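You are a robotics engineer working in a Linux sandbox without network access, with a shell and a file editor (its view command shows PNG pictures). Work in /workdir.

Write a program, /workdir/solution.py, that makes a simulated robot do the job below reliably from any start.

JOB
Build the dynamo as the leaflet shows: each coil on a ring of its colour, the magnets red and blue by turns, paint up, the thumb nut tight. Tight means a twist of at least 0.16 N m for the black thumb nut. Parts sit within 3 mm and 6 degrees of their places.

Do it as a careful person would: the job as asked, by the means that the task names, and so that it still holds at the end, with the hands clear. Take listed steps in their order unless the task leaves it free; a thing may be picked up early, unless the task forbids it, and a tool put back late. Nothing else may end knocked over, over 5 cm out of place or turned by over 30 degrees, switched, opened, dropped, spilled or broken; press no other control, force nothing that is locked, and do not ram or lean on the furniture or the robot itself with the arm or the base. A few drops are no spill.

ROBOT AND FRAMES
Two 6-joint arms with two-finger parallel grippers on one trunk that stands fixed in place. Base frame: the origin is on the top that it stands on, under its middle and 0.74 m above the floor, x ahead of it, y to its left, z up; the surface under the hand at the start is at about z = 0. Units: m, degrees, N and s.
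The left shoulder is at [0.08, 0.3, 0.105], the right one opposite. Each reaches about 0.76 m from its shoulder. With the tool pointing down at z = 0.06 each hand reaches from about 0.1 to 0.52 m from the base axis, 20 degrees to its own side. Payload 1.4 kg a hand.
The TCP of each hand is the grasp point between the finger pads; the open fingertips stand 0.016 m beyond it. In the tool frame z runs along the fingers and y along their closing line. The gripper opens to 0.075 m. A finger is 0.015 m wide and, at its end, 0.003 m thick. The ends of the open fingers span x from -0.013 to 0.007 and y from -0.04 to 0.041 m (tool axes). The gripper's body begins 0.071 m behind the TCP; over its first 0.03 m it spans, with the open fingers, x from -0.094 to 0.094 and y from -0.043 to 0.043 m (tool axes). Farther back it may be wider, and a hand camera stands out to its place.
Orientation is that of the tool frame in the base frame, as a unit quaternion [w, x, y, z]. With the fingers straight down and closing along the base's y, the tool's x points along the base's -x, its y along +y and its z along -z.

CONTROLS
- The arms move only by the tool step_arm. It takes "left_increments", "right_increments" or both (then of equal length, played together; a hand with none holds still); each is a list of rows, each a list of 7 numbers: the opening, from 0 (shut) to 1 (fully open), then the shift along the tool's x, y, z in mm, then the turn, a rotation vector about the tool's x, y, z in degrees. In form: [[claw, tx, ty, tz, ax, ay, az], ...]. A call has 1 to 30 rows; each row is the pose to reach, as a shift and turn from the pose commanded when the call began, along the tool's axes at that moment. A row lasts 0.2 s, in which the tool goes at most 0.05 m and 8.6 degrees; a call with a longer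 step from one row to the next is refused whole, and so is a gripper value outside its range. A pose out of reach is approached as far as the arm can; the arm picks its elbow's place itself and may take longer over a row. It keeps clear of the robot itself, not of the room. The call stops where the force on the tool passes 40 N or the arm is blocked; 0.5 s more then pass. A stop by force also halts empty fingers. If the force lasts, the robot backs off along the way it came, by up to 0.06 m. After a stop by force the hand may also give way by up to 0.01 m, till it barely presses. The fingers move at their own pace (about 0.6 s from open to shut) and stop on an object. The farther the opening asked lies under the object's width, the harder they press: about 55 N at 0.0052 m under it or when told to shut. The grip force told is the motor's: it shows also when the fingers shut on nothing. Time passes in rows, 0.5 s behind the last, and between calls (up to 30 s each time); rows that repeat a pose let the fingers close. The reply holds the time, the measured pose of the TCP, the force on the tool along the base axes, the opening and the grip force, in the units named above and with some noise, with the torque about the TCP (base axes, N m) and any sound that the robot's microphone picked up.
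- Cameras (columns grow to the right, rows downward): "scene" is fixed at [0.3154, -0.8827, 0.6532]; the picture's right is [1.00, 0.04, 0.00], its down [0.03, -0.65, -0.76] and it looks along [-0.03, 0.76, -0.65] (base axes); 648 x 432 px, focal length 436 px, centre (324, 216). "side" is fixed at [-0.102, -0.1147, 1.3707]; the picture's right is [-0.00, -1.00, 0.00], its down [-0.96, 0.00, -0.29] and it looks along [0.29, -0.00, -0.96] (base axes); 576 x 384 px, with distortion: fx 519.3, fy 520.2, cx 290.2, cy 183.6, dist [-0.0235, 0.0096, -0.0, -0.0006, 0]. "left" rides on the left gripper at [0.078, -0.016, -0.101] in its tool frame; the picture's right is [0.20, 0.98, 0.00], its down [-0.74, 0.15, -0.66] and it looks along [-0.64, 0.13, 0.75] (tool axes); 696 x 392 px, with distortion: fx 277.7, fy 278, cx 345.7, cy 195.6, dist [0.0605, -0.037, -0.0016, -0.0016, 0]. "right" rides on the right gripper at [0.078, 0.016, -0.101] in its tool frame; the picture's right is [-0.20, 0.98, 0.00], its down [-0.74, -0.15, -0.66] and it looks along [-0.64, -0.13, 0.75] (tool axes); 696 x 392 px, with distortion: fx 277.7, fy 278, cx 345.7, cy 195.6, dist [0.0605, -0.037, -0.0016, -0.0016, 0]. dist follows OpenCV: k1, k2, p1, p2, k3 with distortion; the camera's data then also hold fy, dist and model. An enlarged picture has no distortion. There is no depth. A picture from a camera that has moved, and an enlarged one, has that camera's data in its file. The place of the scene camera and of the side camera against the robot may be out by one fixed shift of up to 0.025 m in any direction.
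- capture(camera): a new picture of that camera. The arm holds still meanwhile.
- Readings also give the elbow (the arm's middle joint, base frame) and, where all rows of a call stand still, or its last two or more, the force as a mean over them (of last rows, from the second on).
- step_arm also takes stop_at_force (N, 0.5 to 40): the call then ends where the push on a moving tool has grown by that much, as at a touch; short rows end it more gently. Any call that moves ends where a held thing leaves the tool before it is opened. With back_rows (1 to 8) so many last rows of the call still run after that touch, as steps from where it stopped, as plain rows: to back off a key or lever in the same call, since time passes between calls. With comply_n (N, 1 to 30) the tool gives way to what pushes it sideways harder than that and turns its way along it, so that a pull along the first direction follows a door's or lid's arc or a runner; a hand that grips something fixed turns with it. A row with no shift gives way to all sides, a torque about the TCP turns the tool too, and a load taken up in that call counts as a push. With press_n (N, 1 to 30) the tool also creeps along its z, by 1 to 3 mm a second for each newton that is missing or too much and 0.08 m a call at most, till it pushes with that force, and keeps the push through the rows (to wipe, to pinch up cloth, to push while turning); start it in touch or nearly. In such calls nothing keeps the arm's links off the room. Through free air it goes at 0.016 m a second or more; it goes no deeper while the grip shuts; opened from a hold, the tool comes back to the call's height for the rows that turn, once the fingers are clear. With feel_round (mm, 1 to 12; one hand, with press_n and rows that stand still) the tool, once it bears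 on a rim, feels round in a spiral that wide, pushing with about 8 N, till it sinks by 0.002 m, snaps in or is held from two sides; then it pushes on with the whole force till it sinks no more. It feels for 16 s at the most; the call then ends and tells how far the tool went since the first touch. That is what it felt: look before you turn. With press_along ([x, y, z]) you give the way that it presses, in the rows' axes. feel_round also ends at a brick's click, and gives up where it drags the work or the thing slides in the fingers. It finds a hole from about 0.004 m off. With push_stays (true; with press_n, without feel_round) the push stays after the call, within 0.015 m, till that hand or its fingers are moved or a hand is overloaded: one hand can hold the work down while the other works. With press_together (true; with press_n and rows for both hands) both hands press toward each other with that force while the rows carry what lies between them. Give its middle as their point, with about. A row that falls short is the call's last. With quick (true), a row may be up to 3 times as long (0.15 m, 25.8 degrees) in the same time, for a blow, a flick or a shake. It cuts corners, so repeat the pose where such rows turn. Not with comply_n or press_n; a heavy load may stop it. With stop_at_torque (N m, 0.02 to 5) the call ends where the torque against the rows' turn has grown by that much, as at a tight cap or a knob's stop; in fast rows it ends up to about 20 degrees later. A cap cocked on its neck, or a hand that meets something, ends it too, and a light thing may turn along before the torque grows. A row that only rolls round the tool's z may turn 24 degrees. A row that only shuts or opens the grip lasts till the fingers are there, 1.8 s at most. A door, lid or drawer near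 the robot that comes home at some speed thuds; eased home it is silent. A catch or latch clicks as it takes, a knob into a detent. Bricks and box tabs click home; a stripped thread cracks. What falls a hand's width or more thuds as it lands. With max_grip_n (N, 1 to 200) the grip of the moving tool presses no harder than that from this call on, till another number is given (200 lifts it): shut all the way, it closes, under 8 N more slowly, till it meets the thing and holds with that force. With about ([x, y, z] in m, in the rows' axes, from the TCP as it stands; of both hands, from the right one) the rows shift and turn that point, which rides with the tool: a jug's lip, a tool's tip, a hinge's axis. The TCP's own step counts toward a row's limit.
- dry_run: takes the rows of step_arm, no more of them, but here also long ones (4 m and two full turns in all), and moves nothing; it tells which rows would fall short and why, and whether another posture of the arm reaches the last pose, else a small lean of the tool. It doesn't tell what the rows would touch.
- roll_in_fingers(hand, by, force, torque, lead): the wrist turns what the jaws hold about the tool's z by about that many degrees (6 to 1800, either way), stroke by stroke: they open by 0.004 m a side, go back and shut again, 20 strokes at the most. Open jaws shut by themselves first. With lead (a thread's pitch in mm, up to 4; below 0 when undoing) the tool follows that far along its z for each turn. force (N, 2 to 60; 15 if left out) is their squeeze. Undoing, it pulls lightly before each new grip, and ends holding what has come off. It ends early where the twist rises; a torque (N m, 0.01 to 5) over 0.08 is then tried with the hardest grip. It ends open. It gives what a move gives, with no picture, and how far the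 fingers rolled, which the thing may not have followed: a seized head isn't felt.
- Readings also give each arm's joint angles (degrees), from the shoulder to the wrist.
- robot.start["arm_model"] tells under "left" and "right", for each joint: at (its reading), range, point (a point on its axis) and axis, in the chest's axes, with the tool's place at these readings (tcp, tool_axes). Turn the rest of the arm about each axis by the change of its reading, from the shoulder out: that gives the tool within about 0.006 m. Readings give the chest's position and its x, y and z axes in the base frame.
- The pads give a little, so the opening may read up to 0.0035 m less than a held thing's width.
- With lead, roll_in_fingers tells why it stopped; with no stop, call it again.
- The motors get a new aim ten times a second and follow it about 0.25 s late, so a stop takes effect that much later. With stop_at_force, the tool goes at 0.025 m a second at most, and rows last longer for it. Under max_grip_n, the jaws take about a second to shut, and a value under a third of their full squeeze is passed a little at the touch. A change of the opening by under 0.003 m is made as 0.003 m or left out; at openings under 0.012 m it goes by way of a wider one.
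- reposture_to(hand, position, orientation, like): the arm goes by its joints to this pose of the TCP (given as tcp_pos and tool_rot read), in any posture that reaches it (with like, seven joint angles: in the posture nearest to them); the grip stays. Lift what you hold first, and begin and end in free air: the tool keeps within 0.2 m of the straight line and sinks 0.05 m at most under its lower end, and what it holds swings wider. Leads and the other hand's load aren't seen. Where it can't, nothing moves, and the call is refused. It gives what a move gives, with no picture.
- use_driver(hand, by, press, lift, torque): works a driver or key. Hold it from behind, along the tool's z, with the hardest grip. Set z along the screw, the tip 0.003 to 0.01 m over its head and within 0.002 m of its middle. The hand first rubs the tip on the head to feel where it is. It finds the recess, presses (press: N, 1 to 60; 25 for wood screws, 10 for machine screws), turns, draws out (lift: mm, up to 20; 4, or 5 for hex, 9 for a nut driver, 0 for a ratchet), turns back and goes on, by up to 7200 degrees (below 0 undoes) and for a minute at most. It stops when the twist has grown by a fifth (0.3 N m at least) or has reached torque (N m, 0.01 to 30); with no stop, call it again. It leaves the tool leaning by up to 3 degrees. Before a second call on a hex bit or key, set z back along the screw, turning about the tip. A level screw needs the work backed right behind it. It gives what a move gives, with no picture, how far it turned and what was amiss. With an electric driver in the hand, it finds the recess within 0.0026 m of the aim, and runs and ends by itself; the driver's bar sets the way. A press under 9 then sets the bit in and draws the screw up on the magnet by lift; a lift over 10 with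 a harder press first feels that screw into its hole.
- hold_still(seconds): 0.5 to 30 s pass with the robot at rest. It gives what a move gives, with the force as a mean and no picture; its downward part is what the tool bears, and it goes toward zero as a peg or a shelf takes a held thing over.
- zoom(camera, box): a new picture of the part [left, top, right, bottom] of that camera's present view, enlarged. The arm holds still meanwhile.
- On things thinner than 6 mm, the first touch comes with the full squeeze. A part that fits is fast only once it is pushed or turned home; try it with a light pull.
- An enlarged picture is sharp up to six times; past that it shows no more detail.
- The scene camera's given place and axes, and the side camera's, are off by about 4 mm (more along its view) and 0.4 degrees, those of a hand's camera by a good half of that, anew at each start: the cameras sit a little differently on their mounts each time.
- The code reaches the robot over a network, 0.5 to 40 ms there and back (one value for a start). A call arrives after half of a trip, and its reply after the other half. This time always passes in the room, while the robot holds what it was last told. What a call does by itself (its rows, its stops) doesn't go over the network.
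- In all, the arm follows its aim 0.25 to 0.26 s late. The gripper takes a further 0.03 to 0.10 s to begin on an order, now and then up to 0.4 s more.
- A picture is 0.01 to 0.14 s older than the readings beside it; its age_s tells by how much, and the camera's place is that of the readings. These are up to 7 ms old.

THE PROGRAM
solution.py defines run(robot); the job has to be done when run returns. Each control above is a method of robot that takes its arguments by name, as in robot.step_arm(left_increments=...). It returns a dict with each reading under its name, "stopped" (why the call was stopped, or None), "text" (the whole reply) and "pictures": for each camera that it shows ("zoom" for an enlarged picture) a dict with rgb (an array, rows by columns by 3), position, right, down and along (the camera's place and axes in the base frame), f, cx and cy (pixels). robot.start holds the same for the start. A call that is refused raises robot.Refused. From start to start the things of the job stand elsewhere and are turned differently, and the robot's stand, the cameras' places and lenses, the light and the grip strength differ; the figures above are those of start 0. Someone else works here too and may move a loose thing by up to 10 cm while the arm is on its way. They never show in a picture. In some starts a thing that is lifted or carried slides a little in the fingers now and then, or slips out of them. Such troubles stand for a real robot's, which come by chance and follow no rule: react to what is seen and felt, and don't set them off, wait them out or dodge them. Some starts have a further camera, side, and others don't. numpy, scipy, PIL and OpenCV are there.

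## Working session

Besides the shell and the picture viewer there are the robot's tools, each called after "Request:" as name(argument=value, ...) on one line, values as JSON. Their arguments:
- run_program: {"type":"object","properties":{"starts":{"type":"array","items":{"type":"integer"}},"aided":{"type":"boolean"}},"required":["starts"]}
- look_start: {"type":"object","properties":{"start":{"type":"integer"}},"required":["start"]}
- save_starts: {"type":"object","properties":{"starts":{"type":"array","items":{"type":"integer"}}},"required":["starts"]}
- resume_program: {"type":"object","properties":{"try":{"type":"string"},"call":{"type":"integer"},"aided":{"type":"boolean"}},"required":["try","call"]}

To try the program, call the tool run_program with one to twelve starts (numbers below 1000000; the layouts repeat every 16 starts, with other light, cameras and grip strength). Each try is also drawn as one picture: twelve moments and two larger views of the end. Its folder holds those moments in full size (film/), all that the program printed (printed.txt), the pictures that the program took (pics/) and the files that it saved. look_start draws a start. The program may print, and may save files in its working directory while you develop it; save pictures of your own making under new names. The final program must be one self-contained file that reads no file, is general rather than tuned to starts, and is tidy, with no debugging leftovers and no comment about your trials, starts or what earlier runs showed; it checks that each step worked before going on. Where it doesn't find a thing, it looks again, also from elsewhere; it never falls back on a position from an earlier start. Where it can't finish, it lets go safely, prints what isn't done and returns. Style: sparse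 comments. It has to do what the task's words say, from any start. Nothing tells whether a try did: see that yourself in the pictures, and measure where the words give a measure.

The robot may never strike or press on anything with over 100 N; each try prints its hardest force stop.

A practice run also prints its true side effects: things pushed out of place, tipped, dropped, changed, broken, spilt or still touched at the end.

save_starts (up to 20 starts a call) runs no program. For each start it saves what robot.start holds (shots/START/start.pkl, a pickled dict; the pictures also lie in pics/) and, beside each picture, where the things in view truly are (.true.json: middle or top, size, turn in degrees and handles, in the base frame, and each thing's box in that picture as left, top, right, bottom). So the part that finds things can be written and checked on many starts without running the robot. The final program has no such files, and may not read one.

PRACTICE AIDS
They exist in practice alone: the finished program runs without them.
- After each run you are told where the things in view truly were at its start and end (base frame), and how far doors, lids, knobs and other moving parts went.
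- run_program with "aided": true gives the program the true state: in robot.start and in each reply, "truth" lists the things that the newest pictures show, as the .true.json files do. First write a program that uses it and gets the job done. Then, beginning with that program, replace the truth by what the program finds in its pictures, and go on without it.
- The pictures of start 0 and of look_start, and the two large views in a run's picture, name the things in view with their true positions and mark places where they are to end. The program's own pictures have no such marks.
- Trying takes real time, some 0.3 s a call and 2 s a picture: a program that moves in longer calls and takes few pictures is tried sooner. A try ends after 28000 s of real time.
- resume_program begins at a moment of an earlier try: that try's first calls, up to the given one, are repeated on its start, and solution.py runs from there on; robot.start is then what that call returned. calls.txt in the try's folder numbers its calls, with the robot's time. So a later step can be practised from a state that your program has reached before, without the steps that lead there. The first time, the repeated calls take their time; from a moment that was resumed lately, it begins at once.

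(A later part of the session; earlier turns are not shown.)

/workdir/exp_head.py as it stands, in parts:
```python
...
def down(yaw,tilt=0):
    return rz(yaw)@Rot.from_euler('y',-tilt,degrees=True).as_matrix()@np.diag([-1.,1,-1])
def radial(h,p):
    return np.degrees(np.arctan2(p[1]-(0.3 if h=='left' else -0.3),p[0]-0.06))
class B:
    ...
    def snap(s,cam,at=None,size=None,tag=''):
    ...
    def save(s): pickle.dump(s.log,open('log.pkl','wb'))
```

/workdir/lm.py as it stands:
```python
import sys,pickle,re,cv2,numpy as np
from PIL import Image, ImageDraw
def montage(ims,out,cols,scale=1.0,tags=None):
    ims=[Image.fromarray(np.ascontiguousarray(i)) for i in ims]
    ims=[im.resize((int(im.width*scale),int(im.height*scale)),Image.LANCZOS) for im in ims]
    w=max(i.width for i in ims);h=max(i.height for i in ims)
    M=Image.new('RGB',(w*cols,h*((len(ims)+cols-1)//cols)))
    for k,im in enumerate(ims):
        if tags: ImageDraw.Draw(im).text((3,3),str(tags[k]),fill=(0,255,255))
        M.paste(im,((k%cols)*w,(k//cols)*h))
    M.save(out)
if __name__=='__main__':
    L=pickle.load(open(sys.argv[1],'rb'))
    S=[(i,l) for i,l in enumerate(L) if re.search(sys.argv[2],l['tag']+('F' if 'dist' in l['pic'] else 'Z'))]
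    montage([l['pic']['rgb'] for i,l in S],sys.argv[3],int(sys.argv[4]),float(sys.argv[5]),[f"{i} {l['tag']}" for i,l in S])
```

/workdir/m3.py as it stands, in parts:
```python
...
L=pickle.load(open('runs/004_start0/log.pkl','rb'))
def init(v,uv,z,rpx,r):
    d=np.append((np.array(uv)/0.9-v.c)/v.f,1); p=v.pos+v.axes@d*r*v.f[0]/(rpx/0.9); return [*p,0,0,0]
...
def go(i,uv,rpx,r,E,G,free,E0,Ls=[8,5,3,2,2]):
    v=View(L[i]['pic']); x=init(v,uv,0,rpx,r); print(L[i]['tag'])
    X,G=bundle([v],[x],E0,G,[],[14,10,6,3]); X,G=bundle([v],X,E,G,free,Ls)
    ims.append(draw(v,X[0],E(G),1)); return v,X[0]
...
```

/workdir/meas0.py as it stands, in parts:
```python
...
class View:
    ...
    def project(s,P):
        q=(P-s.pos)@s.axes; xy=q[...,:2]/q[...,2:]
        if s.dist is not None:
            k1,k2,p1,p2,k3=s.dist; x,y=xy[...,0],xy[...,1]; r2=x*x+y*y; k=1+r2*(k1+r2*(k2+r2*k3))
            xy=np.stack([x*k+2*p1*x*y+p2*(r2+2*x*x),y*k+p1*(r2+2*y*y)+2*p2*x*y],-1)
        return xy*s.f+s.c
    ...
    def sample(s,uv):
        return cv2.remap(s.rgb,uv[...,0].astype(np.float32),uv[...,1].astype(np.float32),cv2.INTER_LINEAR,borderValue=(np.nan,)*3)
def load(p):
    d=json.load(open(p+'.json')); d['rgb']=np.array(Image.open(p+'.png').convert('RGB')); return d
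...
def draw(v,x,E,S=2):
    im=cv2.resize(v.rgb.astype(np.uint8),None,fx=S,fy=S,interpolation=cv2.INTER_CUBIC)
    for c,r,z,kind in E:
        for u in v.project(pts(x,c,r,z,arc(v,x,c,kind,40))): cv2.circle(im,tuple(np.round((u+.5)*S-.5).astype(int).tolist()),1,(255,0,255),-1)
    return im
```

View /workdir/v/b.png

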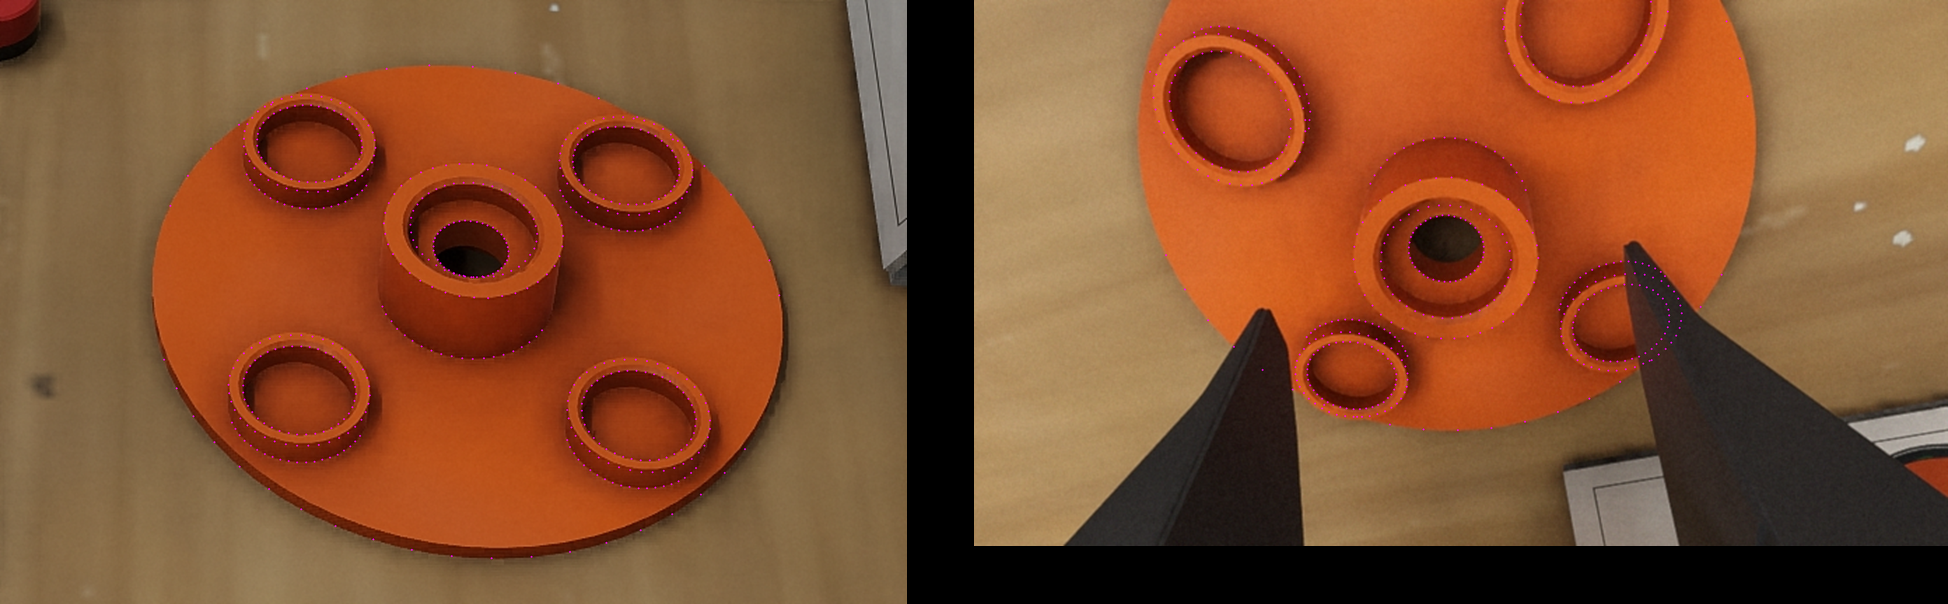

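```bash
cd /workdir; cat > m5.py <<'EOF'
exec(open('m3.py').read().split('Ec=lambda')[0])
Em=lambda g:[(O,12.5,-.7,'far'),(O,g['rt'],0,'near'),(O,12.5,-.7,'near'),(O,12.5,g['zp'],'near'),(O,12.5,-16,'near')]
for i,uv in ((22,(296,168)),(26,(304,166))):
    go(i,uv,95,12.5,Em,dict(rt=11.8,zp=-9),['rt','zp'],lambda g:[(O,12.5,-.7,'far'),(O,12.5,-16,'near')],[3,3,2,2,2])
v=View(L[20]['pic']); v.rgb=255*(v.rgb/255)**.5
x=np.array(init(v,(282,176),0,122,16)); x[3:5]=np.radians([0.3,0.5])
ims.append(draw(v,x,[(O,16,0,'far'),(O,15,0,'all'),(O,5.4,0,'all'),(O,16,-15,'near')],1))
v=View(L[24]['pic']); 
ims.append(cv2.resize(v.rgb[80:260,240:440].astype(np.uint8),None,fx=2.1,fy=2.1,interpolation=cv2.INTER_CUBIC))
montage([i[:,120:560] for i in ims[:3]]+ims[3:],'v/a.png',4,1.1)
EOF
python3 m5.py
```

```text
blue
med res 0.141 {'rt': 11.8, 'zp': -9.0}
   [ 268.   -308.48    9.42] [0.61 2.72 0.  ]
med res 0.361 {'rt': 11.85, 'zp': -11.19}
   [ 268.24 -308.61    9.25] [1.29 3.63 0.  ]
red
med res 0.122 {'rt': 11.8, 'zp': -9.0}
   [ 293.07 -239.48    9.19] [0.2  3.35 0.  ]
med res 0.282 {'rt': 12.1, 'zp': -8.37}
   [ 293.19 -239.45    9.1 ] [0.01 3.82 0.  ]
```

View /workdir/v/a.png

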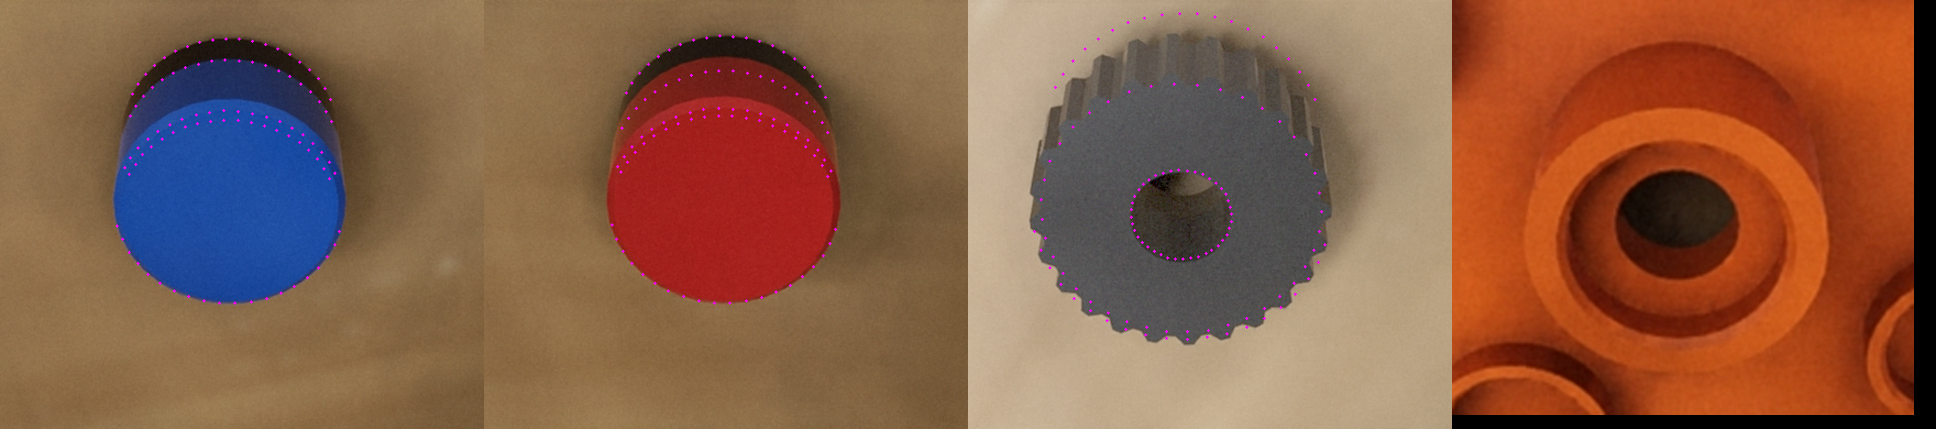

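```bash
cd /workdir; cat > m6.py <<'EOF'
exec(open('m3.py').read().split('Ec=lambda')[0])
from scipy.spatial.transform import Rotation as Rot
Em=lambda g:[(O,12.5,-1,'far'),(O,12.5,-1,'near'),(O,12.5,g['zp'],'near'),(O,g['rb'],-16,'near')]
for i,uv in ((22,(296,165)),(26,(304,164))):
    v,x=go(i,uv,95,12.5,Em,dict(rb=12,zp=-9),['rb','zp'],lambda g:[(O,12.5,-1,'far'),(O,12.5,-1,'near')],[8,8,4,3,2,2])
V=[View(load('runs/002_start0/pics/009_zoom')),View(load('runs/002_start0/pics/011_zoom'))]
a=(255*(V[0].rgb/255)**.5)[130:340,230:440].astype(np.uint8); b=(255*(V[1].rgb/255)**.6)[320:400,310:390].astype(np.uint8)
montage([i[:,120:560] for i in ims]+[cv2.resize(a,None,fx=2,fy=2,interpolation=cv2.INTER_CUBIC),cv2.resize(b,None,fx=5,fy=5,interpolation=cv2.INTER_CUBIC)],'v/a.png',4,1.0)
EOF
python3 m6.py
```

```text
blue
med res 0.091 {'rb': 12.0, 'zp': -9.0}
   [ 266.29 -308.04   11.71] [-0.03  0.11 -0.  ]
med res 0.157 {'rb': 12.32, 'zp': -10.35}
   [ 266.35 -308.05   11.61] [-0.1  0.   0. ]
red
med res 0.121 {'rb': 12.0, 'zp': -9.0}
   [ 291.16 -239.55   11.62] [ 0.23  0.18 -0.  ]
med res 0.149 {'rb': 12.35, 'zp': -10.33}
   [ 291.28 -239.55   11.41] [ 0.26 -0.07  0.  ]
```

View /workdir/v/a.png

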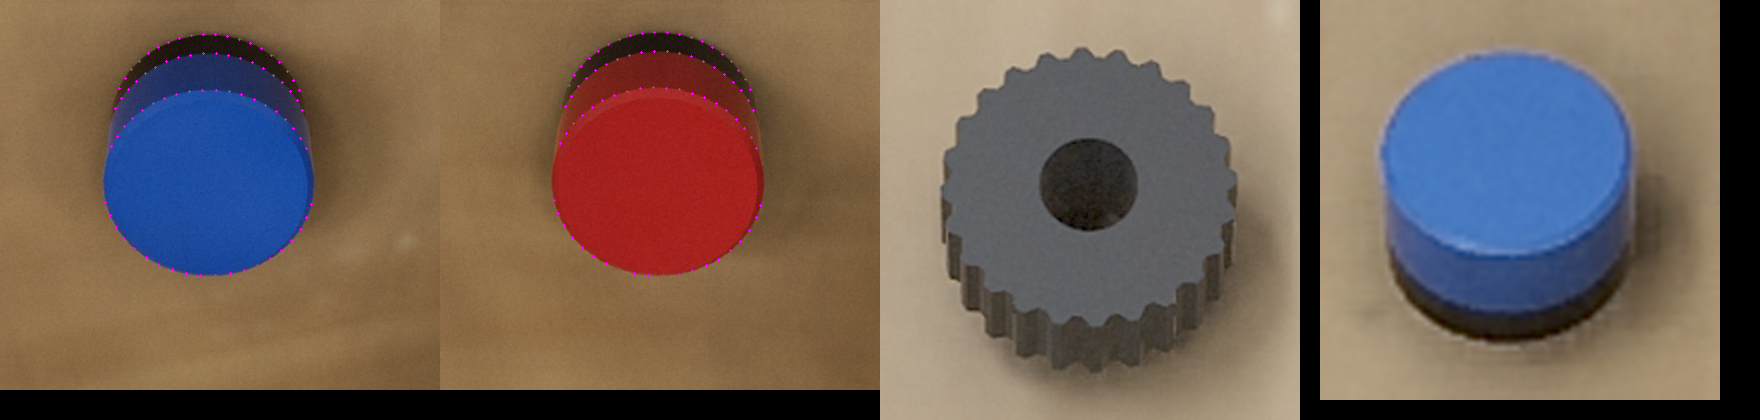

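```bash
cd /workdir
cat > col.py <<'EOF'
import json,pickle,numpy as np,cv2,collections
from meas0 import View
S=collections.defaultdict(list)
def tone(c):
    l=np.log(c+8.0); return np.array([l[0]-l[1],l[1]-l[2],np.log(c.max()+8)])
for s in range(16):
    st=pickle.load(open(f'shots/{s}/start.pkl','rb'))
    for cam,p in st['pictures'].items():
        v=View(p); T=json.load(open(f'shots/{s}/pics/000_{cam}.true.json'))['things']
        for t in T:
            if 'box' not in t or 'leaflet' in t['name'] or 'stator' in t['name']: continue
            b=t['box']; w=b[2]-b[0]; H,W=v.rgb.shape[:2]
            if b[0]<6 or b[1]<6 or b[2]>W-6 or b[3]>H-6 or w<8: continue
            c=np.array(t['centre'])*1000; r=t['size'][0]*500; h=t['size'][2]*1000
            a=np.linspace(0,6.283,40); ring=lambda q,z:np.stack([c[0]+q*np.cos(a),c[1]+q*np.sin(a),z+0*a],-1)
            sil=v.project(np.vstack([ring(r,0),ring(r,h if r<70 else 4)]))
            ext=sil.max(0)-sil.min(0)
            if abs(ext[0]-w)>0.2*w+1 or abs(ext[1]-(b[3]-b[1]))>0.2*w+1: continue
            sh=np.array([(b[0]+b[2])/2-.5,(b[1]+b[3])/2-.5])-(sil.max(0)+sil.min(0))/2
            q={18:13,9:7.5,15:10.4,75:32,12.5:6,16:10}[round(r,1)]
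            face=np.nanmedian(v.sample((v.project(ring(q,h if r<70 else 4))+sh)[None])[0],0)
            wood=np.nanmedian(v.sample((v.project(ring(r+22,0))+sh)[None])[0],0)
            k='H' if cam in('left','right') else 'F'
            S[t['name'],k].append(tone(face)-tone(wood)); S['wood',k].append(tone(wood))
            if r in(9,15):
                d=v.pos[:2]-c[:2]; d/=np.linalg.norm(d)
                S[t['name']+' side',k].append(tone(v.sample((v.project(np.array([[*(c[:2]+r*d),h*.4]]))+sh)[None])[0,0])-tone(wood))
np.set_printoptions(precision=2,suppress=True)
for k in sorted(S): A=np.array(S[k]); print(k,len(A),np.percentile(A,3,0),np.median(A,0),np.percentile(A,97,0))
EOF
python3 col.py
```

```text
('black thumb nut', 'F') 29 [-0.21 -0.41 -1.57] [-0.17 -0.35 -1.41] [-0.09 -0.16 -0.99]
('black thumb nut', 'H') 6 [-0.2  -0.39 -1.41] [-0.19 -0.37 -1.36] [-0.1  -0.31 -1.31]
('blue rotor magnet', 'F') 53 [-1.12 -1.16 -0.06] [-0.85 -1.06  0.11] [-0.49 -0.75  0.28]
('blue rotor magnet', 'H') 2 [-0.89 -0.99  0.08] [-0.88 -0.98  0.12] [-0.87 -0.97  0.17]
('brass shaft sleeve', 'F') 21 [-0.07 -0.07 -0.59] [ 0.03  0.21 -0.08] [0.1  0.33 0.09]
('brass shaft sleeve', 'H') 5 [ 0.03  0.4  -0.07] [0.04 0.5  0.07] [0.07 0.55 0.18]
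('brass shaft sleeve side', 'F') 21 [ 0.12  0.27 -0.6 ] [ 0.28  0.72 -0.5 ] [ 0.36  1.   -0.26]
('brass shaft sleeve side', 'H') 5 [ 0.3   0.72 -0.46] [ 0.32  0.83 -0.37] [ 0.33  0.98 -0.31]
('green coil', 'F') 61 [-1.61  0.14 -0.17] [-1.34  0.26 -0.09] [-0.81  0.34  0.01]
('green coil', 'H') 5 [-1.85  0.3  -0.07] [-1.62  0.31 -0.04] [-1.56  0.32  0.09]
('magnet rotor', 'F') 26 [-0.22 -0.3  -0.61] [0.64 0.45 0.16] [0.68 0.55 0.25]
('magnet rotor', 'H') 1 [0.62 0.4  0.12] [0.62 0.4  0.12] [0.62 0.4  0.12]
('red rotor magnet', 'F') 59 [ 0.53 -0.33  0.03] [ 1.03 -0.28  0.13] [ 1.18 -0.23  0.21]
('rotor bearing', 'F') 55 [-0.26 -0.41 -1.78] [-0.15 -0.31 -1.18] [-0.06 -0.19 -0.61]
('rotor bearing', 'H') 18 [-0.27 -0.45 -1.72] [-0.24 -0.4  -1.55] [-0.2  -0.33 -1.25]
('rotor bearing side', 'F') 55 [-0.13 -0.28 -1.21] [-0.04 -0.11 -0.63] [ 0.1   0.27 -0.27]
('rotor bearing side', 'H') 18 [-0.06 -0.23 -1.  ] [ 0.02 -0.   -0.8 ] [ 0.08  0.07 -0.59]
('white coil', 'F') 56 [-0.25 -0.43  0.34] [-0.23 -0.38  0.42] [-0.19 -0.3   0.58]
('white coil', 'H') 5 [-0.25 -0.4   0.39] [-0.25 -0.37  0.41] [-0.23 -0.32  0.46]
('wood', 'F') 414 [0.12 0.26 4.57] [0.21 0.38 4.91] [0.28 0.48 5.15]
('wood', 'H') 46 [0.13 0.29 4.64] [0.21 0.37 4.9 ] [0.26 0.46 5.15]
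('yellow coil', 'F') 54 [-0.06  0.57  0.26] [-0.03  0.92  0.38] [-0.01  1.2   0.46]
('yellow coil', 'H') 4 [-0.07  1.21  0.31] [-0.05  1.23  0.36] [-0.03  1.24  0.37]
```

```bash
cd /workdir
cat exp_head.py > solution.py; cat >> solution.py <<'EOF'
def run(robot):
    b=B(robot); rng=np.random.default_rng(1)
    S=np.array([0.303,-0.01])
    for h in ('right','left'):
        base=np.array([0.06,0.3 if h=='left' else -0.3]); u=(S-base)/np.linalg.norm(S-base); n=np.array([-u[1],u[0]])
        for i in range(30):
            ro=rng.uniform(-70,70) if i%3 else rng.uniform(-20,20)
            along=rng.uniform(-0.13,0.03) if abs(ro)<30 else rng.uniform(-0.05,0.02)
            xy=S+u*along+n*rng.uniform(-0.07,0.07)
            b.go(h,[*xy,rng.uniform(0.11,0.135)],down(radial(h,xy)+ro,rng.uniform(0,20)))
            b.snap(h,tag='cal')
        if h=='right':
            b.go(h,[*S,0.112],down(radial(h,S),8)); b.snap(h,tag='step')
            for ax in range(3):
                for d in (1.5,1.5,1.5,-1.5,-1.5,-1.5,-1.5):
                    row=[1,0,0,0,0,0,0]; row[1+ax]=d*(-1 if ax==2 else 1)
                    b.r=robot.step_arm(right_increments=[row]); b.snap(h,tag='step')
        b.go(h,[0.3,base[1],0.14],down(0))
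    b.save()
EOF
```

```text
(no output)
```

Request:
run_program(starts=[6,10,14])

```text
start 6: the program ran to its end; ended at 142 s after 166 calls; force stops 0; side effects: none; picture: runs/005_start6/film.png
truly, at the start (base frame, m): yellow coil middle [0.362, 0.138, 0.009], turned -156.0 degrees; green coil middle [0.3, 0.117, 0.009], turned -69.0 degrees; white coil middle [0.432, 0.192, 0.009], turned -55.0 degrees; yellow coil middle [0.35, 0.296, 0.009], turned -28.0 degrees; green coil middle [0.332, 0.22, 0.009], turned 175.0 degrees; white coil middle [0.21, 0.163, 0.009], turned 65.0 degrees; brass shaft sleeve middle [0.465, 0.0, 0.012], turned 116.0 degrees; rotor bearing middle [0.497, 0.332, 0.005], turned 99.0 degrees; magnet rotor middle [0.418, -0.241, 0.013], turned -91.0 degrees; rotor bearing middle [0.283, 0.342, 0.005], turned 26.0 degrees; red rotor magnet middle [0.121, -0.041, 0.008], turned -83.0 degrees; blue rotor magnet middle [0.279, -0.152, 0.008], turned -60.0 degrees; red rotor magnet middle [0.213, -0.206, 0.008], turned 44.0 degrees; blue rotor magnet middle [0.259, -0.358, 0.008], turned 123.0 degrees; black thumb nut middle [0.333, -0.359, 0.008], turned 107.0 degrees; stator plate middle [0.303, -0.01, 0.037], turned -90.0 degrees
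truly, at the end (base frame, m): yellow coil middle [0.362, 0.138, 0.009], turned -156.0 degrees; green coil middle [0.3, 0.117, 0.009], turned -69.0 degrees; white coil middle [0.432, 0.192, 0.009], turned -55.0 degrees; yellow coil middle [0.35, 0.296, 0.009], turned -28.0 degrees; green coil middle [0.332, 0.22, 0.009], turned 175.0 degrees; white coil middle [0.21, 0.163, 0.009], turned 65.0 degrees; brass shaft sleeve middle [0.465, 0.0, 0.012], turned 116.0 degrees; rotor bearing middle [0.497, 0.332, 0.005], turned 99.0 degrees; magnet rotor middle [0.418, -0.241, 0.013], turned -91.0 degrees; rotor bearing middle [0.283, 0.342, 0.005], turned 26.0 degrees; red rotor magnet middle [0.121, -0.041, 0.008], turned -83.0 degrees; blue rotor magnet middle [0.279, -0.152, 0.008], turned -60.0 degrees; red rotor magnet middle [0.213, -0.206, 0.008], turned 44.0 degrees; blue rotor magnet middle [0.259, -0.358, 0.008], turned 123.0 degrees; black thumb nut middle [0.333, -0.359, 0.008], turned 107.0 degrees; stator plate middle [0.303, -0.01, 0.037], turned -90.0 degrees
.3, -2.2] [62.1, 39.2, 0.0, 51.5, 86.6, 88.4, -43.7] None 0.0749 106.0 6.44
go 8 [0.2098 0.0259 0.1111] err [-0.7 -0.1 -0.5] [ 0.49  0.3  -0.58] [1.3, -4.2, 1.2] [60.7, 15.7, 0.0, 89.5, 71.9, 90.4, 7.4] None 0.0749 108.1 5.81
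go 7 [ 0.2899 -0.0045  0.1339] err [1.  0.6 1. ] [-0.09 -0.19  0.53] [-3.3, 3.3, -2.0] [51.5, 18.3, 0.0, 80.4, 67.2, 77.0, -42.4] None 0.0749 110.1 4.87
go 14 [0.3392 0.0222 0.1335] err [-0.7 -2.5 -1. ] [-1.37 -0.88 -3.65] [-0.4, 1.0, -0.3] [41.5, 36.3, 0.0, 54.6, 87.1, 89.7, 34.4] None 0.0749 113.5 8.5
go 11 [0.2136 0.0118 0.125 ] err [-0.8  1.  -0.6] [1.15 0.51 0.95] [1.3, -3.5, 1.6] [63.2, 17.6, 0.0, 83.8, 74.8, 88.9, -12.9] None 0.0749 116.2 7.74
go 3 [ 0.2403 -0.0213  0.1285] err [-0.8  0.7  1.8] [-0.32 -0.27 -0.19] [-2.3, 3.2, -1.9] [61.2, 18.7, 0.0, 80.6, 69.3, 83.2, -31.9] None 0.0749 117.5 3.55
go 8 [0.2184 0.0819 0.1271] err [ 1.  -1.9 -0.7] [-0.23  0.29 -0.43] [-1.6, 3.3, -1.5] [52.2, 6.4, 0.0, 97.1, 73.5, 90.3, 12.7] None 0.0749 119.7 5.62
go 5 [0.1787 0.0537 0.1154] err [ 0.1  1.4 -1. ] [0.37 0.01 0.58] [1.0, -1.6, 0.9] [64.5, 2.3, 0.0, 103.8, 66.0, 89.6, -3.7] None 0.0749 121.3 4.16
go 5 [ 0.2899 -0.0349  0.1105] err [-0.5 -1.1  2.9] [-0.28 -0.27 -0.42] [-1.2, 0.8, 0.3] [55.6, 23.9, 0.0, 77.6, 61.6, 88.4, -5.4] None 0.0749 123.1 4.39
go 7 [0.3272 0.0642 0.1288] err [ 0.8 -0.8 -2.2] [-0.25  0.12  0.48] [2.7, -3.7, 1.3] [44.6, 20.7, 0.0, 78.7, 76.9, 84.0, -57.6] None 0.0749 125.1 4.98
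go 5 [0.2433 0.0297 0.1319] err [-1.2  1.6  0.1] [ 0.43  0.3  -0.83] [2.2, -2.8, 1.0] [56.7, 13.8, 0.0, 86.6, 72.0, 87.9, -14.5] None 0.0749 126.7 4.17
go 6 [ 0.3257 -0.0111  0.1129] err [ 0.2 -0.3  1.3] [-0.5  -0.35  0.79] [1.6, -2.0, 1.0] [53.7, 36.5, 0.0, 58.4, 83.1, 88.2, -53.5] None 0.0749 128.5 4.75
go 8 [0.2464 0.0921 0.1254] err [-0.1  0.6 -0.9] [ 0.62  0.33 -0.7 ] [2.5, -2.7, 0.3] [48.8, 11.0, 0.0, 92.5, 76.5, 90.1, -4.8] None 0.0749 130.7 5.57
go 4 [0.3462 0.0291 0.1268] err [-0.2  3.   2.7] [-0.1  -0.07  0.02] [-1.7, 2.3, 0.1] [43.1, 23.6, 0.0, 74.1, 68.5, 92.8, 11.6] None 0.0749 132.1 3.44
go 12 [ 0.2253 -0.0095  0.1341] err [ 2.4 -2.9 -1.4] [-0.21 -0.3   0.83] [-0.1, 0.9, -0.9] [62.5, 16.2, 0.0, 83.2, 71.1, 81.1, -44.9] None 0.0749 135.1 7.6
go 18 [0.3154 0.0321 0.1116] err [-0.9 -0.8  0.3] [-0.34  0.04 -0.81] [2.3, -2.3, 0.8] [42.0, 25.1, 0.0, 76.2, 76.6, 92.6, 57.3] None 0.0749 139.2 10.08
go 10 [0.3  0.3  0.14] err [0.9 1.1 1.2] [ 0.57 -0.11  0.57] [0.9, 0.1, -1.1] [0.0, 2.7, 0.0, 98.1, 79.0, 90.6, 0.6] None 0.0749 141.8 6.08

start 10: the program ran to its end; ended at 140 s after 166 calls; force stops 0; side effects: none; picture: runs/005_start10/film.png
truly, at the start (base frame, m): yellow coil middle [0.329, 0.288, 0.009], turned -11.0 degrees; green coil middle [0.115, 0.158, 0.009], turned -115.0 degrees; white coil middle [0.235, 0.126, 0.009], turned 14.0 degrees; yellow coil middle [0.277, 0.413, 0.009], turned -10.0 degrees; green coil middle [0.365, 0.226, 0.009], turned -141.0 degrees; white coil middle [0.319, 0.135, 0.009], turned -87.0 degrees; brass shaft sleeve middle [0.262, 0.352, 0.012], turned 108.0 degrees; rotor bearing middle [0.266, 0.207, 0.005], turned 118.0 degrees; magnet rotor middle [0.396, -0.22, 0.013], turned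 -87.0 degrees; rotor bearing middle [0.467, 0.257, 0.005], turned 167.0 degrees; red rotor magnet middle [0.157, -0.098, 0.008], turned -57.0 degrees; blue rotor magnet middle [0.049, -0.109, 0.008], turned -135.0 degrees; red rotor magnet middle [0.191, -0.173, 0.008], turned 80.0 degrees; blue rotor magnet middle [0.268, -0.378, 0.008], turned 130.0 degrees; black thumb nut middle [0.469, -0.387, 0.008], turned 123.0 degrees; stator plate middle [0.303, -0.01, 0.037], turned -90.0 degrees
truly, at the end (base frame, m): yellow coil middle [0.329, 0.288, 0.009], turned -11.0 degrees; green coil middle [0.115, 0.158, 0.009], turned -115.0 degrees; white coil middle [0.235, 0.126, 0.009], turned 14.0 degrees; yellow coil middle [0.277, 0.413, 0.009], turned -10.0 degrees; green coil middle [0.365, 0.226, 0.009], turned -141.0 degrees; white coil middle [0.319, 0.135, 0.009], turned -87.0 degrees; brass shaft sleeve middle [0.262, 0.352, 0.012], turned 108.0 degrees; rotor bearing middle [0.266, 0.207, 0.005], turned 118.0 degrees; magnet rotor middle [0.396, -0.22, 0.013], turned -87.0 degrees; rotor bearing middle [0.467, 0.257, 0.005], turned 167.0 degrees; red rotor magnet middle [0.157, -0.098, 0.008], turned -57.0 degrees; blue rotor magnet middle [0.049, -0.109, 0.008], turned -135.0 degrees; red rotor magnet middle [0.191, -0.173, 0.008], turned 80.0 degrees; blue rotor magnet middle [0.268, -0.378, 0.008], turned 130.0 degrees; black thumb nut middle [0.469, -0.387, 0.008], turned 123.0 degrees; stator plate middle [0.303, -0.01, 0.037], turned -90.0 degrees
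  0.51] [-3.8, 5.6, -1.5] [61.9, 39.7, 0.0, 50.9, 86.7, 88.2, -43.9] None 0.075 104.8 6.63
go 8 [0.2098 0.0259 0.1111] err [-2.1  1.5 -0. ] [ 0.29  0.15 -0.58] [0.9, -3.3, 0.7] [60.8, 15.0, 0.0, 90.2, 71.6, 90.6, 7.5] None 0.075 107.0 6.17
go 7 [ 0.2899 -0.0045  0.1339] err [ 2.1 -1.4  2.1] [-0.   -0.26  0.62] [-2.5, 2.7, -1.6] [51.6, 18.7, 0.0, 79.6, 67.5, 77.1, -42.3] None 0.075 108.9 5.38
go 14 [0.3392 0.0222 0.1335] err [-0.1 -0.6 -2.6] [-0.91 -0.44 -0.55] [-2.8, 2.7, -0.8] [41.0, 36.4, 0.0, 54.9, 87.4, 89.8, 37.1] None 0.075 112.3 8.84
go 11 [0.2136 0.0118 0.125 ] err [-0.7  1.8  1.8] [0.96 0.79 0.36] [1.7, -3.5, 0.9] [63.0, 17.5, 0.0, 83.4, 75.3, 88.6, -13.8] None 0.075 115.0 7.57
go 3 [ 0.2403 -0.0213  0.1285] err [0.2 0.9 0.8] [ 0.01 -0.08  0.11] [-1.4, 1.9, -1.4] [61.1, 19.2, 0.0, 80.1, 69.6, 83.1, -31.8] None 0.075 116.2 3.27
go 8 [0.2184 0.0819 0.1271] err [ 1.  -3.5 -1. ] [-0.46 -0.   -0.58] [2.2, -2.2, 1.4] [52.5, 6.3, 0.0, 97.2, 73.1, 90.4, 12.7] None 0.075 118.3 5.8
go 5 [0.1787 0.0537 0.1154] err [0.3 1.6 0.9] [ 0.81 -0.17  0.45] [-0.3, 1.2, -0.2] [64.6, 2.5, 0.0, 103.2, 66.6, 89.9, -3.8] None 0.075 119.8 3.9
go 5 [ 0.2899 -0.0349  0.1105] err [-0.1 -1.9 -0.4] [-0.6  -0.08 -0.27] [-1.9, 2.5, -1.7] [55.5, 24.0, 0.0, 78.3, 60.8, 88.3, -5.1] None 0.075 121.5 4.22
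go 7 [0.3272 0.0642 0.1288] err [ 1.3 -0.1  1. ] [-0.1  -0.06  0.48] [2.4, -3.2, 0.7] [44.5, 20.6, 0.0, 78.1, 77.5, 84.2, -57.6] None 0.075 123.4 5.27
go 5 [0.2433 0.0297 0.1319] err [-2.7  1.2 -1.8] [ 0.41  0.46 -0.78] [1.6, -1.9, 1.5] [56.9, 13.8, 0.0, 87.1, 71.6, 87.8, -14.3] None 0.075 125.0 4.14
go 6 [ 0.3257 -0.0111  0.1129] err [0.5 0.2 3.2] [-0.59 -0.42  0.7 ] [-3.4, 4.9, -2.0] [53.7, 36.4, 0.0, 58.1, 83.5, 88.2, -53.7] None 0.075 126.8 4.88
go 8 [0.2464 0.0921 0.1254] err [-0.   2.3 -0.3] [ 0.26  0.38 -0.6 ] [2.1, -2.9, 1.3] [48.5, 10.5, 0.0, 93.0, 76.3, 89.9, -4.9] None 0.075 129.0 5.37
go 4 [0.3462 0.0291 0.1268] err [-2.   0.8  1.2] [ 0.21 -0.27 -0.04] [-3.8, 3.5, -1.4] [43.5, 23.8, 0.0, 74.2, 68.4, 93.2, 11.9] None 0.075 130.3 3.49
go 12 [ 0.2253 -0.0095  0.1341] err [ 4.6 -2.  -1.7] [ 0.01 -0.43  0.74] [0.5, -2.3, 0.2] [62.2, 16.5, 0.0, 82.8, 71.4, 81.1, -45.3] None 0.075 133.3 7.82
go 18 [0.3154 0.0321 0.1116] err [-1.  -0.2  1.6] [-0.29  0.51 -0.8 ] [2.3, -1.8, 1.5] [41.8, 25.4, 0.0, 75.6, 77.2, 92.2, 57.1] None 0.075 137.4 10.5
go 9 [0.3  0.3  0.14] err [ 0.   0.2 -0.6] [ 0.46 -0.23  0.46] [-1.1, 0.1, -2.3] [0.2, 2.5, 0.0, 98.8, 78.6, 90.5, 0.7] None 0.075 139.9 6.43

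start 14: the program ran to its end; ended at 143 s after 166 calls; force stops 0; side effects: none; picture: runs/005_start14/film.png
truly, at the start (base frame, m): yellow coil middle [0.363, 0.17, 0.009], turned 83.0 degrees; green coil middle [0.234, 0.146, 0.009], turned -101.0 degrees; white coil middle [0.444, 0.137, 0.009], turned 117.0 degrees; yellow coil middle [0.313, 0.381, 0.009], turned -36.0 degrees; green coil middle [0.461, 0.252, 0.009], turned -172.0 degrees; white coil middle [0.235, 0.216, 0.009], turned -119.0 degrees; brass shaft sleeve middle [0.145, 0.018, 0.012], turned -37.0 degrees; rotor bearing middle [0.549, 0.372, 0.005], turned 173.0 degrees; magnet rotor middle [0.417, -0.19, 0.013], turned -93.0 degrees; rotor bearing middle [0.217, 0.373, 0.005], turned 176.0 degrees; red rotor magnet middle [0.25, -0.141, 0.008], turned -140.0 degrees; blue rotor magnet middle [0.047, -0.158, 0.008], turned 120.0 degrees; red rotor magnet middle [0.154, -0.197, 0.008], turned 175.0 degrees; blue rotor magnet middle [0.335, -0.403, 0.008], turned -112.0 degrees; black thumb nut middle [0.345, -0.349, 0.008], turned 161.0 degrees; stator plate middle [0.303, -0.01, 0.037], turned -90.0 degrees
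truly, at the end (base frame, m): yellow coil middle [0.363, 0.17, 0.009], turned 83.0 degrees; green coil middle [0.234, 0.146, 0.009], turned -101.0 degrees; white coil middle [0.444, 0.137, 0.009], turned 117.0 degrees; yellow coil middle [0.313, 0.381, 0.009], turned -36.0 degrees; green coil middle [0.461, 0.252, 0.009], turned -172.0 degrees; white coil middle [0.235, 0.216, 0.009], turned -119.0 degrees; brass shaft sleeve middle [0.145, 0.018, 0.012], turned -37.0 degrees; rotor bearing middle [0.549, 0.372, 0.005], turned 173.0 degrees; magnet rotor middle [0.417, -0.19, 0.013], turned -93.0 degrees; rotor bearing middle [0.217, 0.373, 0.005], turned 176.0 degrees; red rotor magnet middle [0.25, -0.141, 0.008], turned -140.0 degrees; blue rotor magnet middle [0.047, -0.158, 0.008], turned 120.0 degrees; red rotor magnet middle [0.154, -0.197, 0.008], turned 175.0 degrees; blue rotor magnet middle [0.335, -0.403, 0.008], turned -112.0 degrees; black thumb nut middle [0.345, -0.349, 0.008], turned 161.0 degrees; stator plate middle [0.303, -0.01, 0.037], turned -90.0 degrees
2.0, 39.9, 0.0, 50.3, 87.3, 88.5, -43.9] None 0.0751 107.0 6.62
go 8 [0.2098 0.0259 0.1111] err [-0.6 -0.  -0.5] [ 0.33  0.51 -0.48] [1.2, -3.3, 0.9] [60.5, 15.7, 0.0, 89.5, 71.9, 90.2, 7.3] None 0.0751 109.1 5.75
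go 7 [ 0.2899 -0.0045  0.1339] err [1.  0.7 1. ] [-0.26 -0.51  0.5 ] [0.1, -0.3, 0.0] [51.5, 17.9, 0.0, 80.9, 66.7, 77.1, -42.5] None 0.0751 111.1 5.13
go 14 [0.3392 0.0222 0.1335] err [-3.2 -1.9  0.3] [-0.9  -0.55 -3.88] [-3.8, 3.7, -2.8] [41.7, 36.5, 0.0, 54.1, 88.0, 89.9, 34.5] None 0.0751 114.5 9.54
go 11 [0.2136 0.0118 0.125 ] err [ 0.7 -0.7 -2.8] [ 0.4  -0.07  0.8 ] [0.5, -0.7, -0.6] [63.2, 17.2, 0.0, 84.7, 73.4, 89.1, -13.1] None 0.0751 117.3 8.03
go 3 [ 0.2403 -0.0213  0.1285] err [-0.9  1.2  2.4] [-0.08 -0.2  -0.2 ] [-2.3, 4.6, -2.4] [61.2, 18.8, 0.0, 80.3, 69.8, 83.1, -32.0] None 0.0751 118.7 3.81
go 8 [0.2184 0.0819 0.1271] err [ 0.4 -1.9 -2.6] [-0.37  0.21 -0.79] [1.5, -2.9, 1.2] [52.4, 6.2, 0.0, 97.7, 72.8, 90.3, 12.5] None 0.0751 120.8 5.46
go 5 [0.1787 0.0537 0.1154] err [ 0.8  1.6 -0.1] [ 0.29 -0.07  0.84] [0.0, -2.7, 0.6] [64.4, 2.2, 0.0, 103.7, 66.1, 89.7, -3.5] None 0.0751 122.4 3.81
go 5 [ 0.2899 -0.0349  0.1105] err [-2.  -1.3  1.1] [ 0.08 -0.06 -0.26] [-2.2, 3.7, -2.4] [55.8, 24.2, 0.0, 77.6, 61.8, 88.7, -4.9] None 0.0751 124.0 4.07
go 7 [0.3272 0.0642 0.1288] err [ 0.9 -0.6 -3.1] [-0.25  0.1   0.15] [-0.2, -0.1, -0.7] [44.6, 20.6, 0.0, 79.1, 76.6, 84.1, -57.8] None 0.0751 126.1 5.81
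go 5 [0.2433 0.0297 0.1319] err [-1.4  1.9  2.7] [ 0.11  0.26 -0.52] [2.0, -3.0, 1.4] [56.6, 13.5, 0.0, 86.4, 72.2, 87.8, -14.3] None 0.0751 127.6 4.1
go 6 [ 0.3257 -0.0111  0.1129] err [ 0.4 -0.3  1.1] [-0.31 -0.21  0.78] [-3.0, 4.3, -1.5] [53.7, 36.8, 0.0, 57.9, 83.6, 88.1, -53.6] None 0.0751 129.4 4.27
go 8 [0.2464 0.0921 0.1254] err [ 1.4  0.2 -0. ] [ 0.16  0.18 -0.6 ] [2.8, -2.2, 1.4] [48.6, 10.9, 0.0, 92.5, 76.2, 89.9, -4.9] None 0.0751 131.6 5.58
go 4 [0.3462 0.0291 0.1268] err [-0.2  1.   0. ] [ 0.01 -0.22 -0.18] [-4.0, 3.3, -1.4] [43.3, 24.0, 0.0, 74.2, 68.2, 93.0, 11.7] None 0.0751 133.0 3.87
go 12 [ 0.2253 -0.0095  0.1341] err [ 2.  -1.4 -1.1] [ 0.23 -0.13  0.8 ] [-1.2, 0.0, -1.7] [62.5, 16.5, 0.0, 82.8, 71.8, 81.0, -45.0] None 0.0751 136.0 7.41
go 18 [0.3154 0.0321 0.1116] err [-0.9 -1.5  1.3] [-0.34  0.04 -0.68] [-3.6, 2.9, -2.3] [42.0, 25.3, 0.0, 75.9, 76.9, 92.5, 57.4] None 0.0751 140.2 10.38
go 10 [0.3  0.3  0.14] err [ 1.   1.5 -0.8] [0.34 0.11 0.34] [2.4, 0.0, 0.0] [-0.2, 2.9, 0.0, 98.4, 78.7, 90.3, 0.1] None 0.0751 142.9 6.52
```

```bash
ls /workdir/runs
```

```text
002_start0
003_start0
004_start0
005_start10
005_start14
005_start6
```

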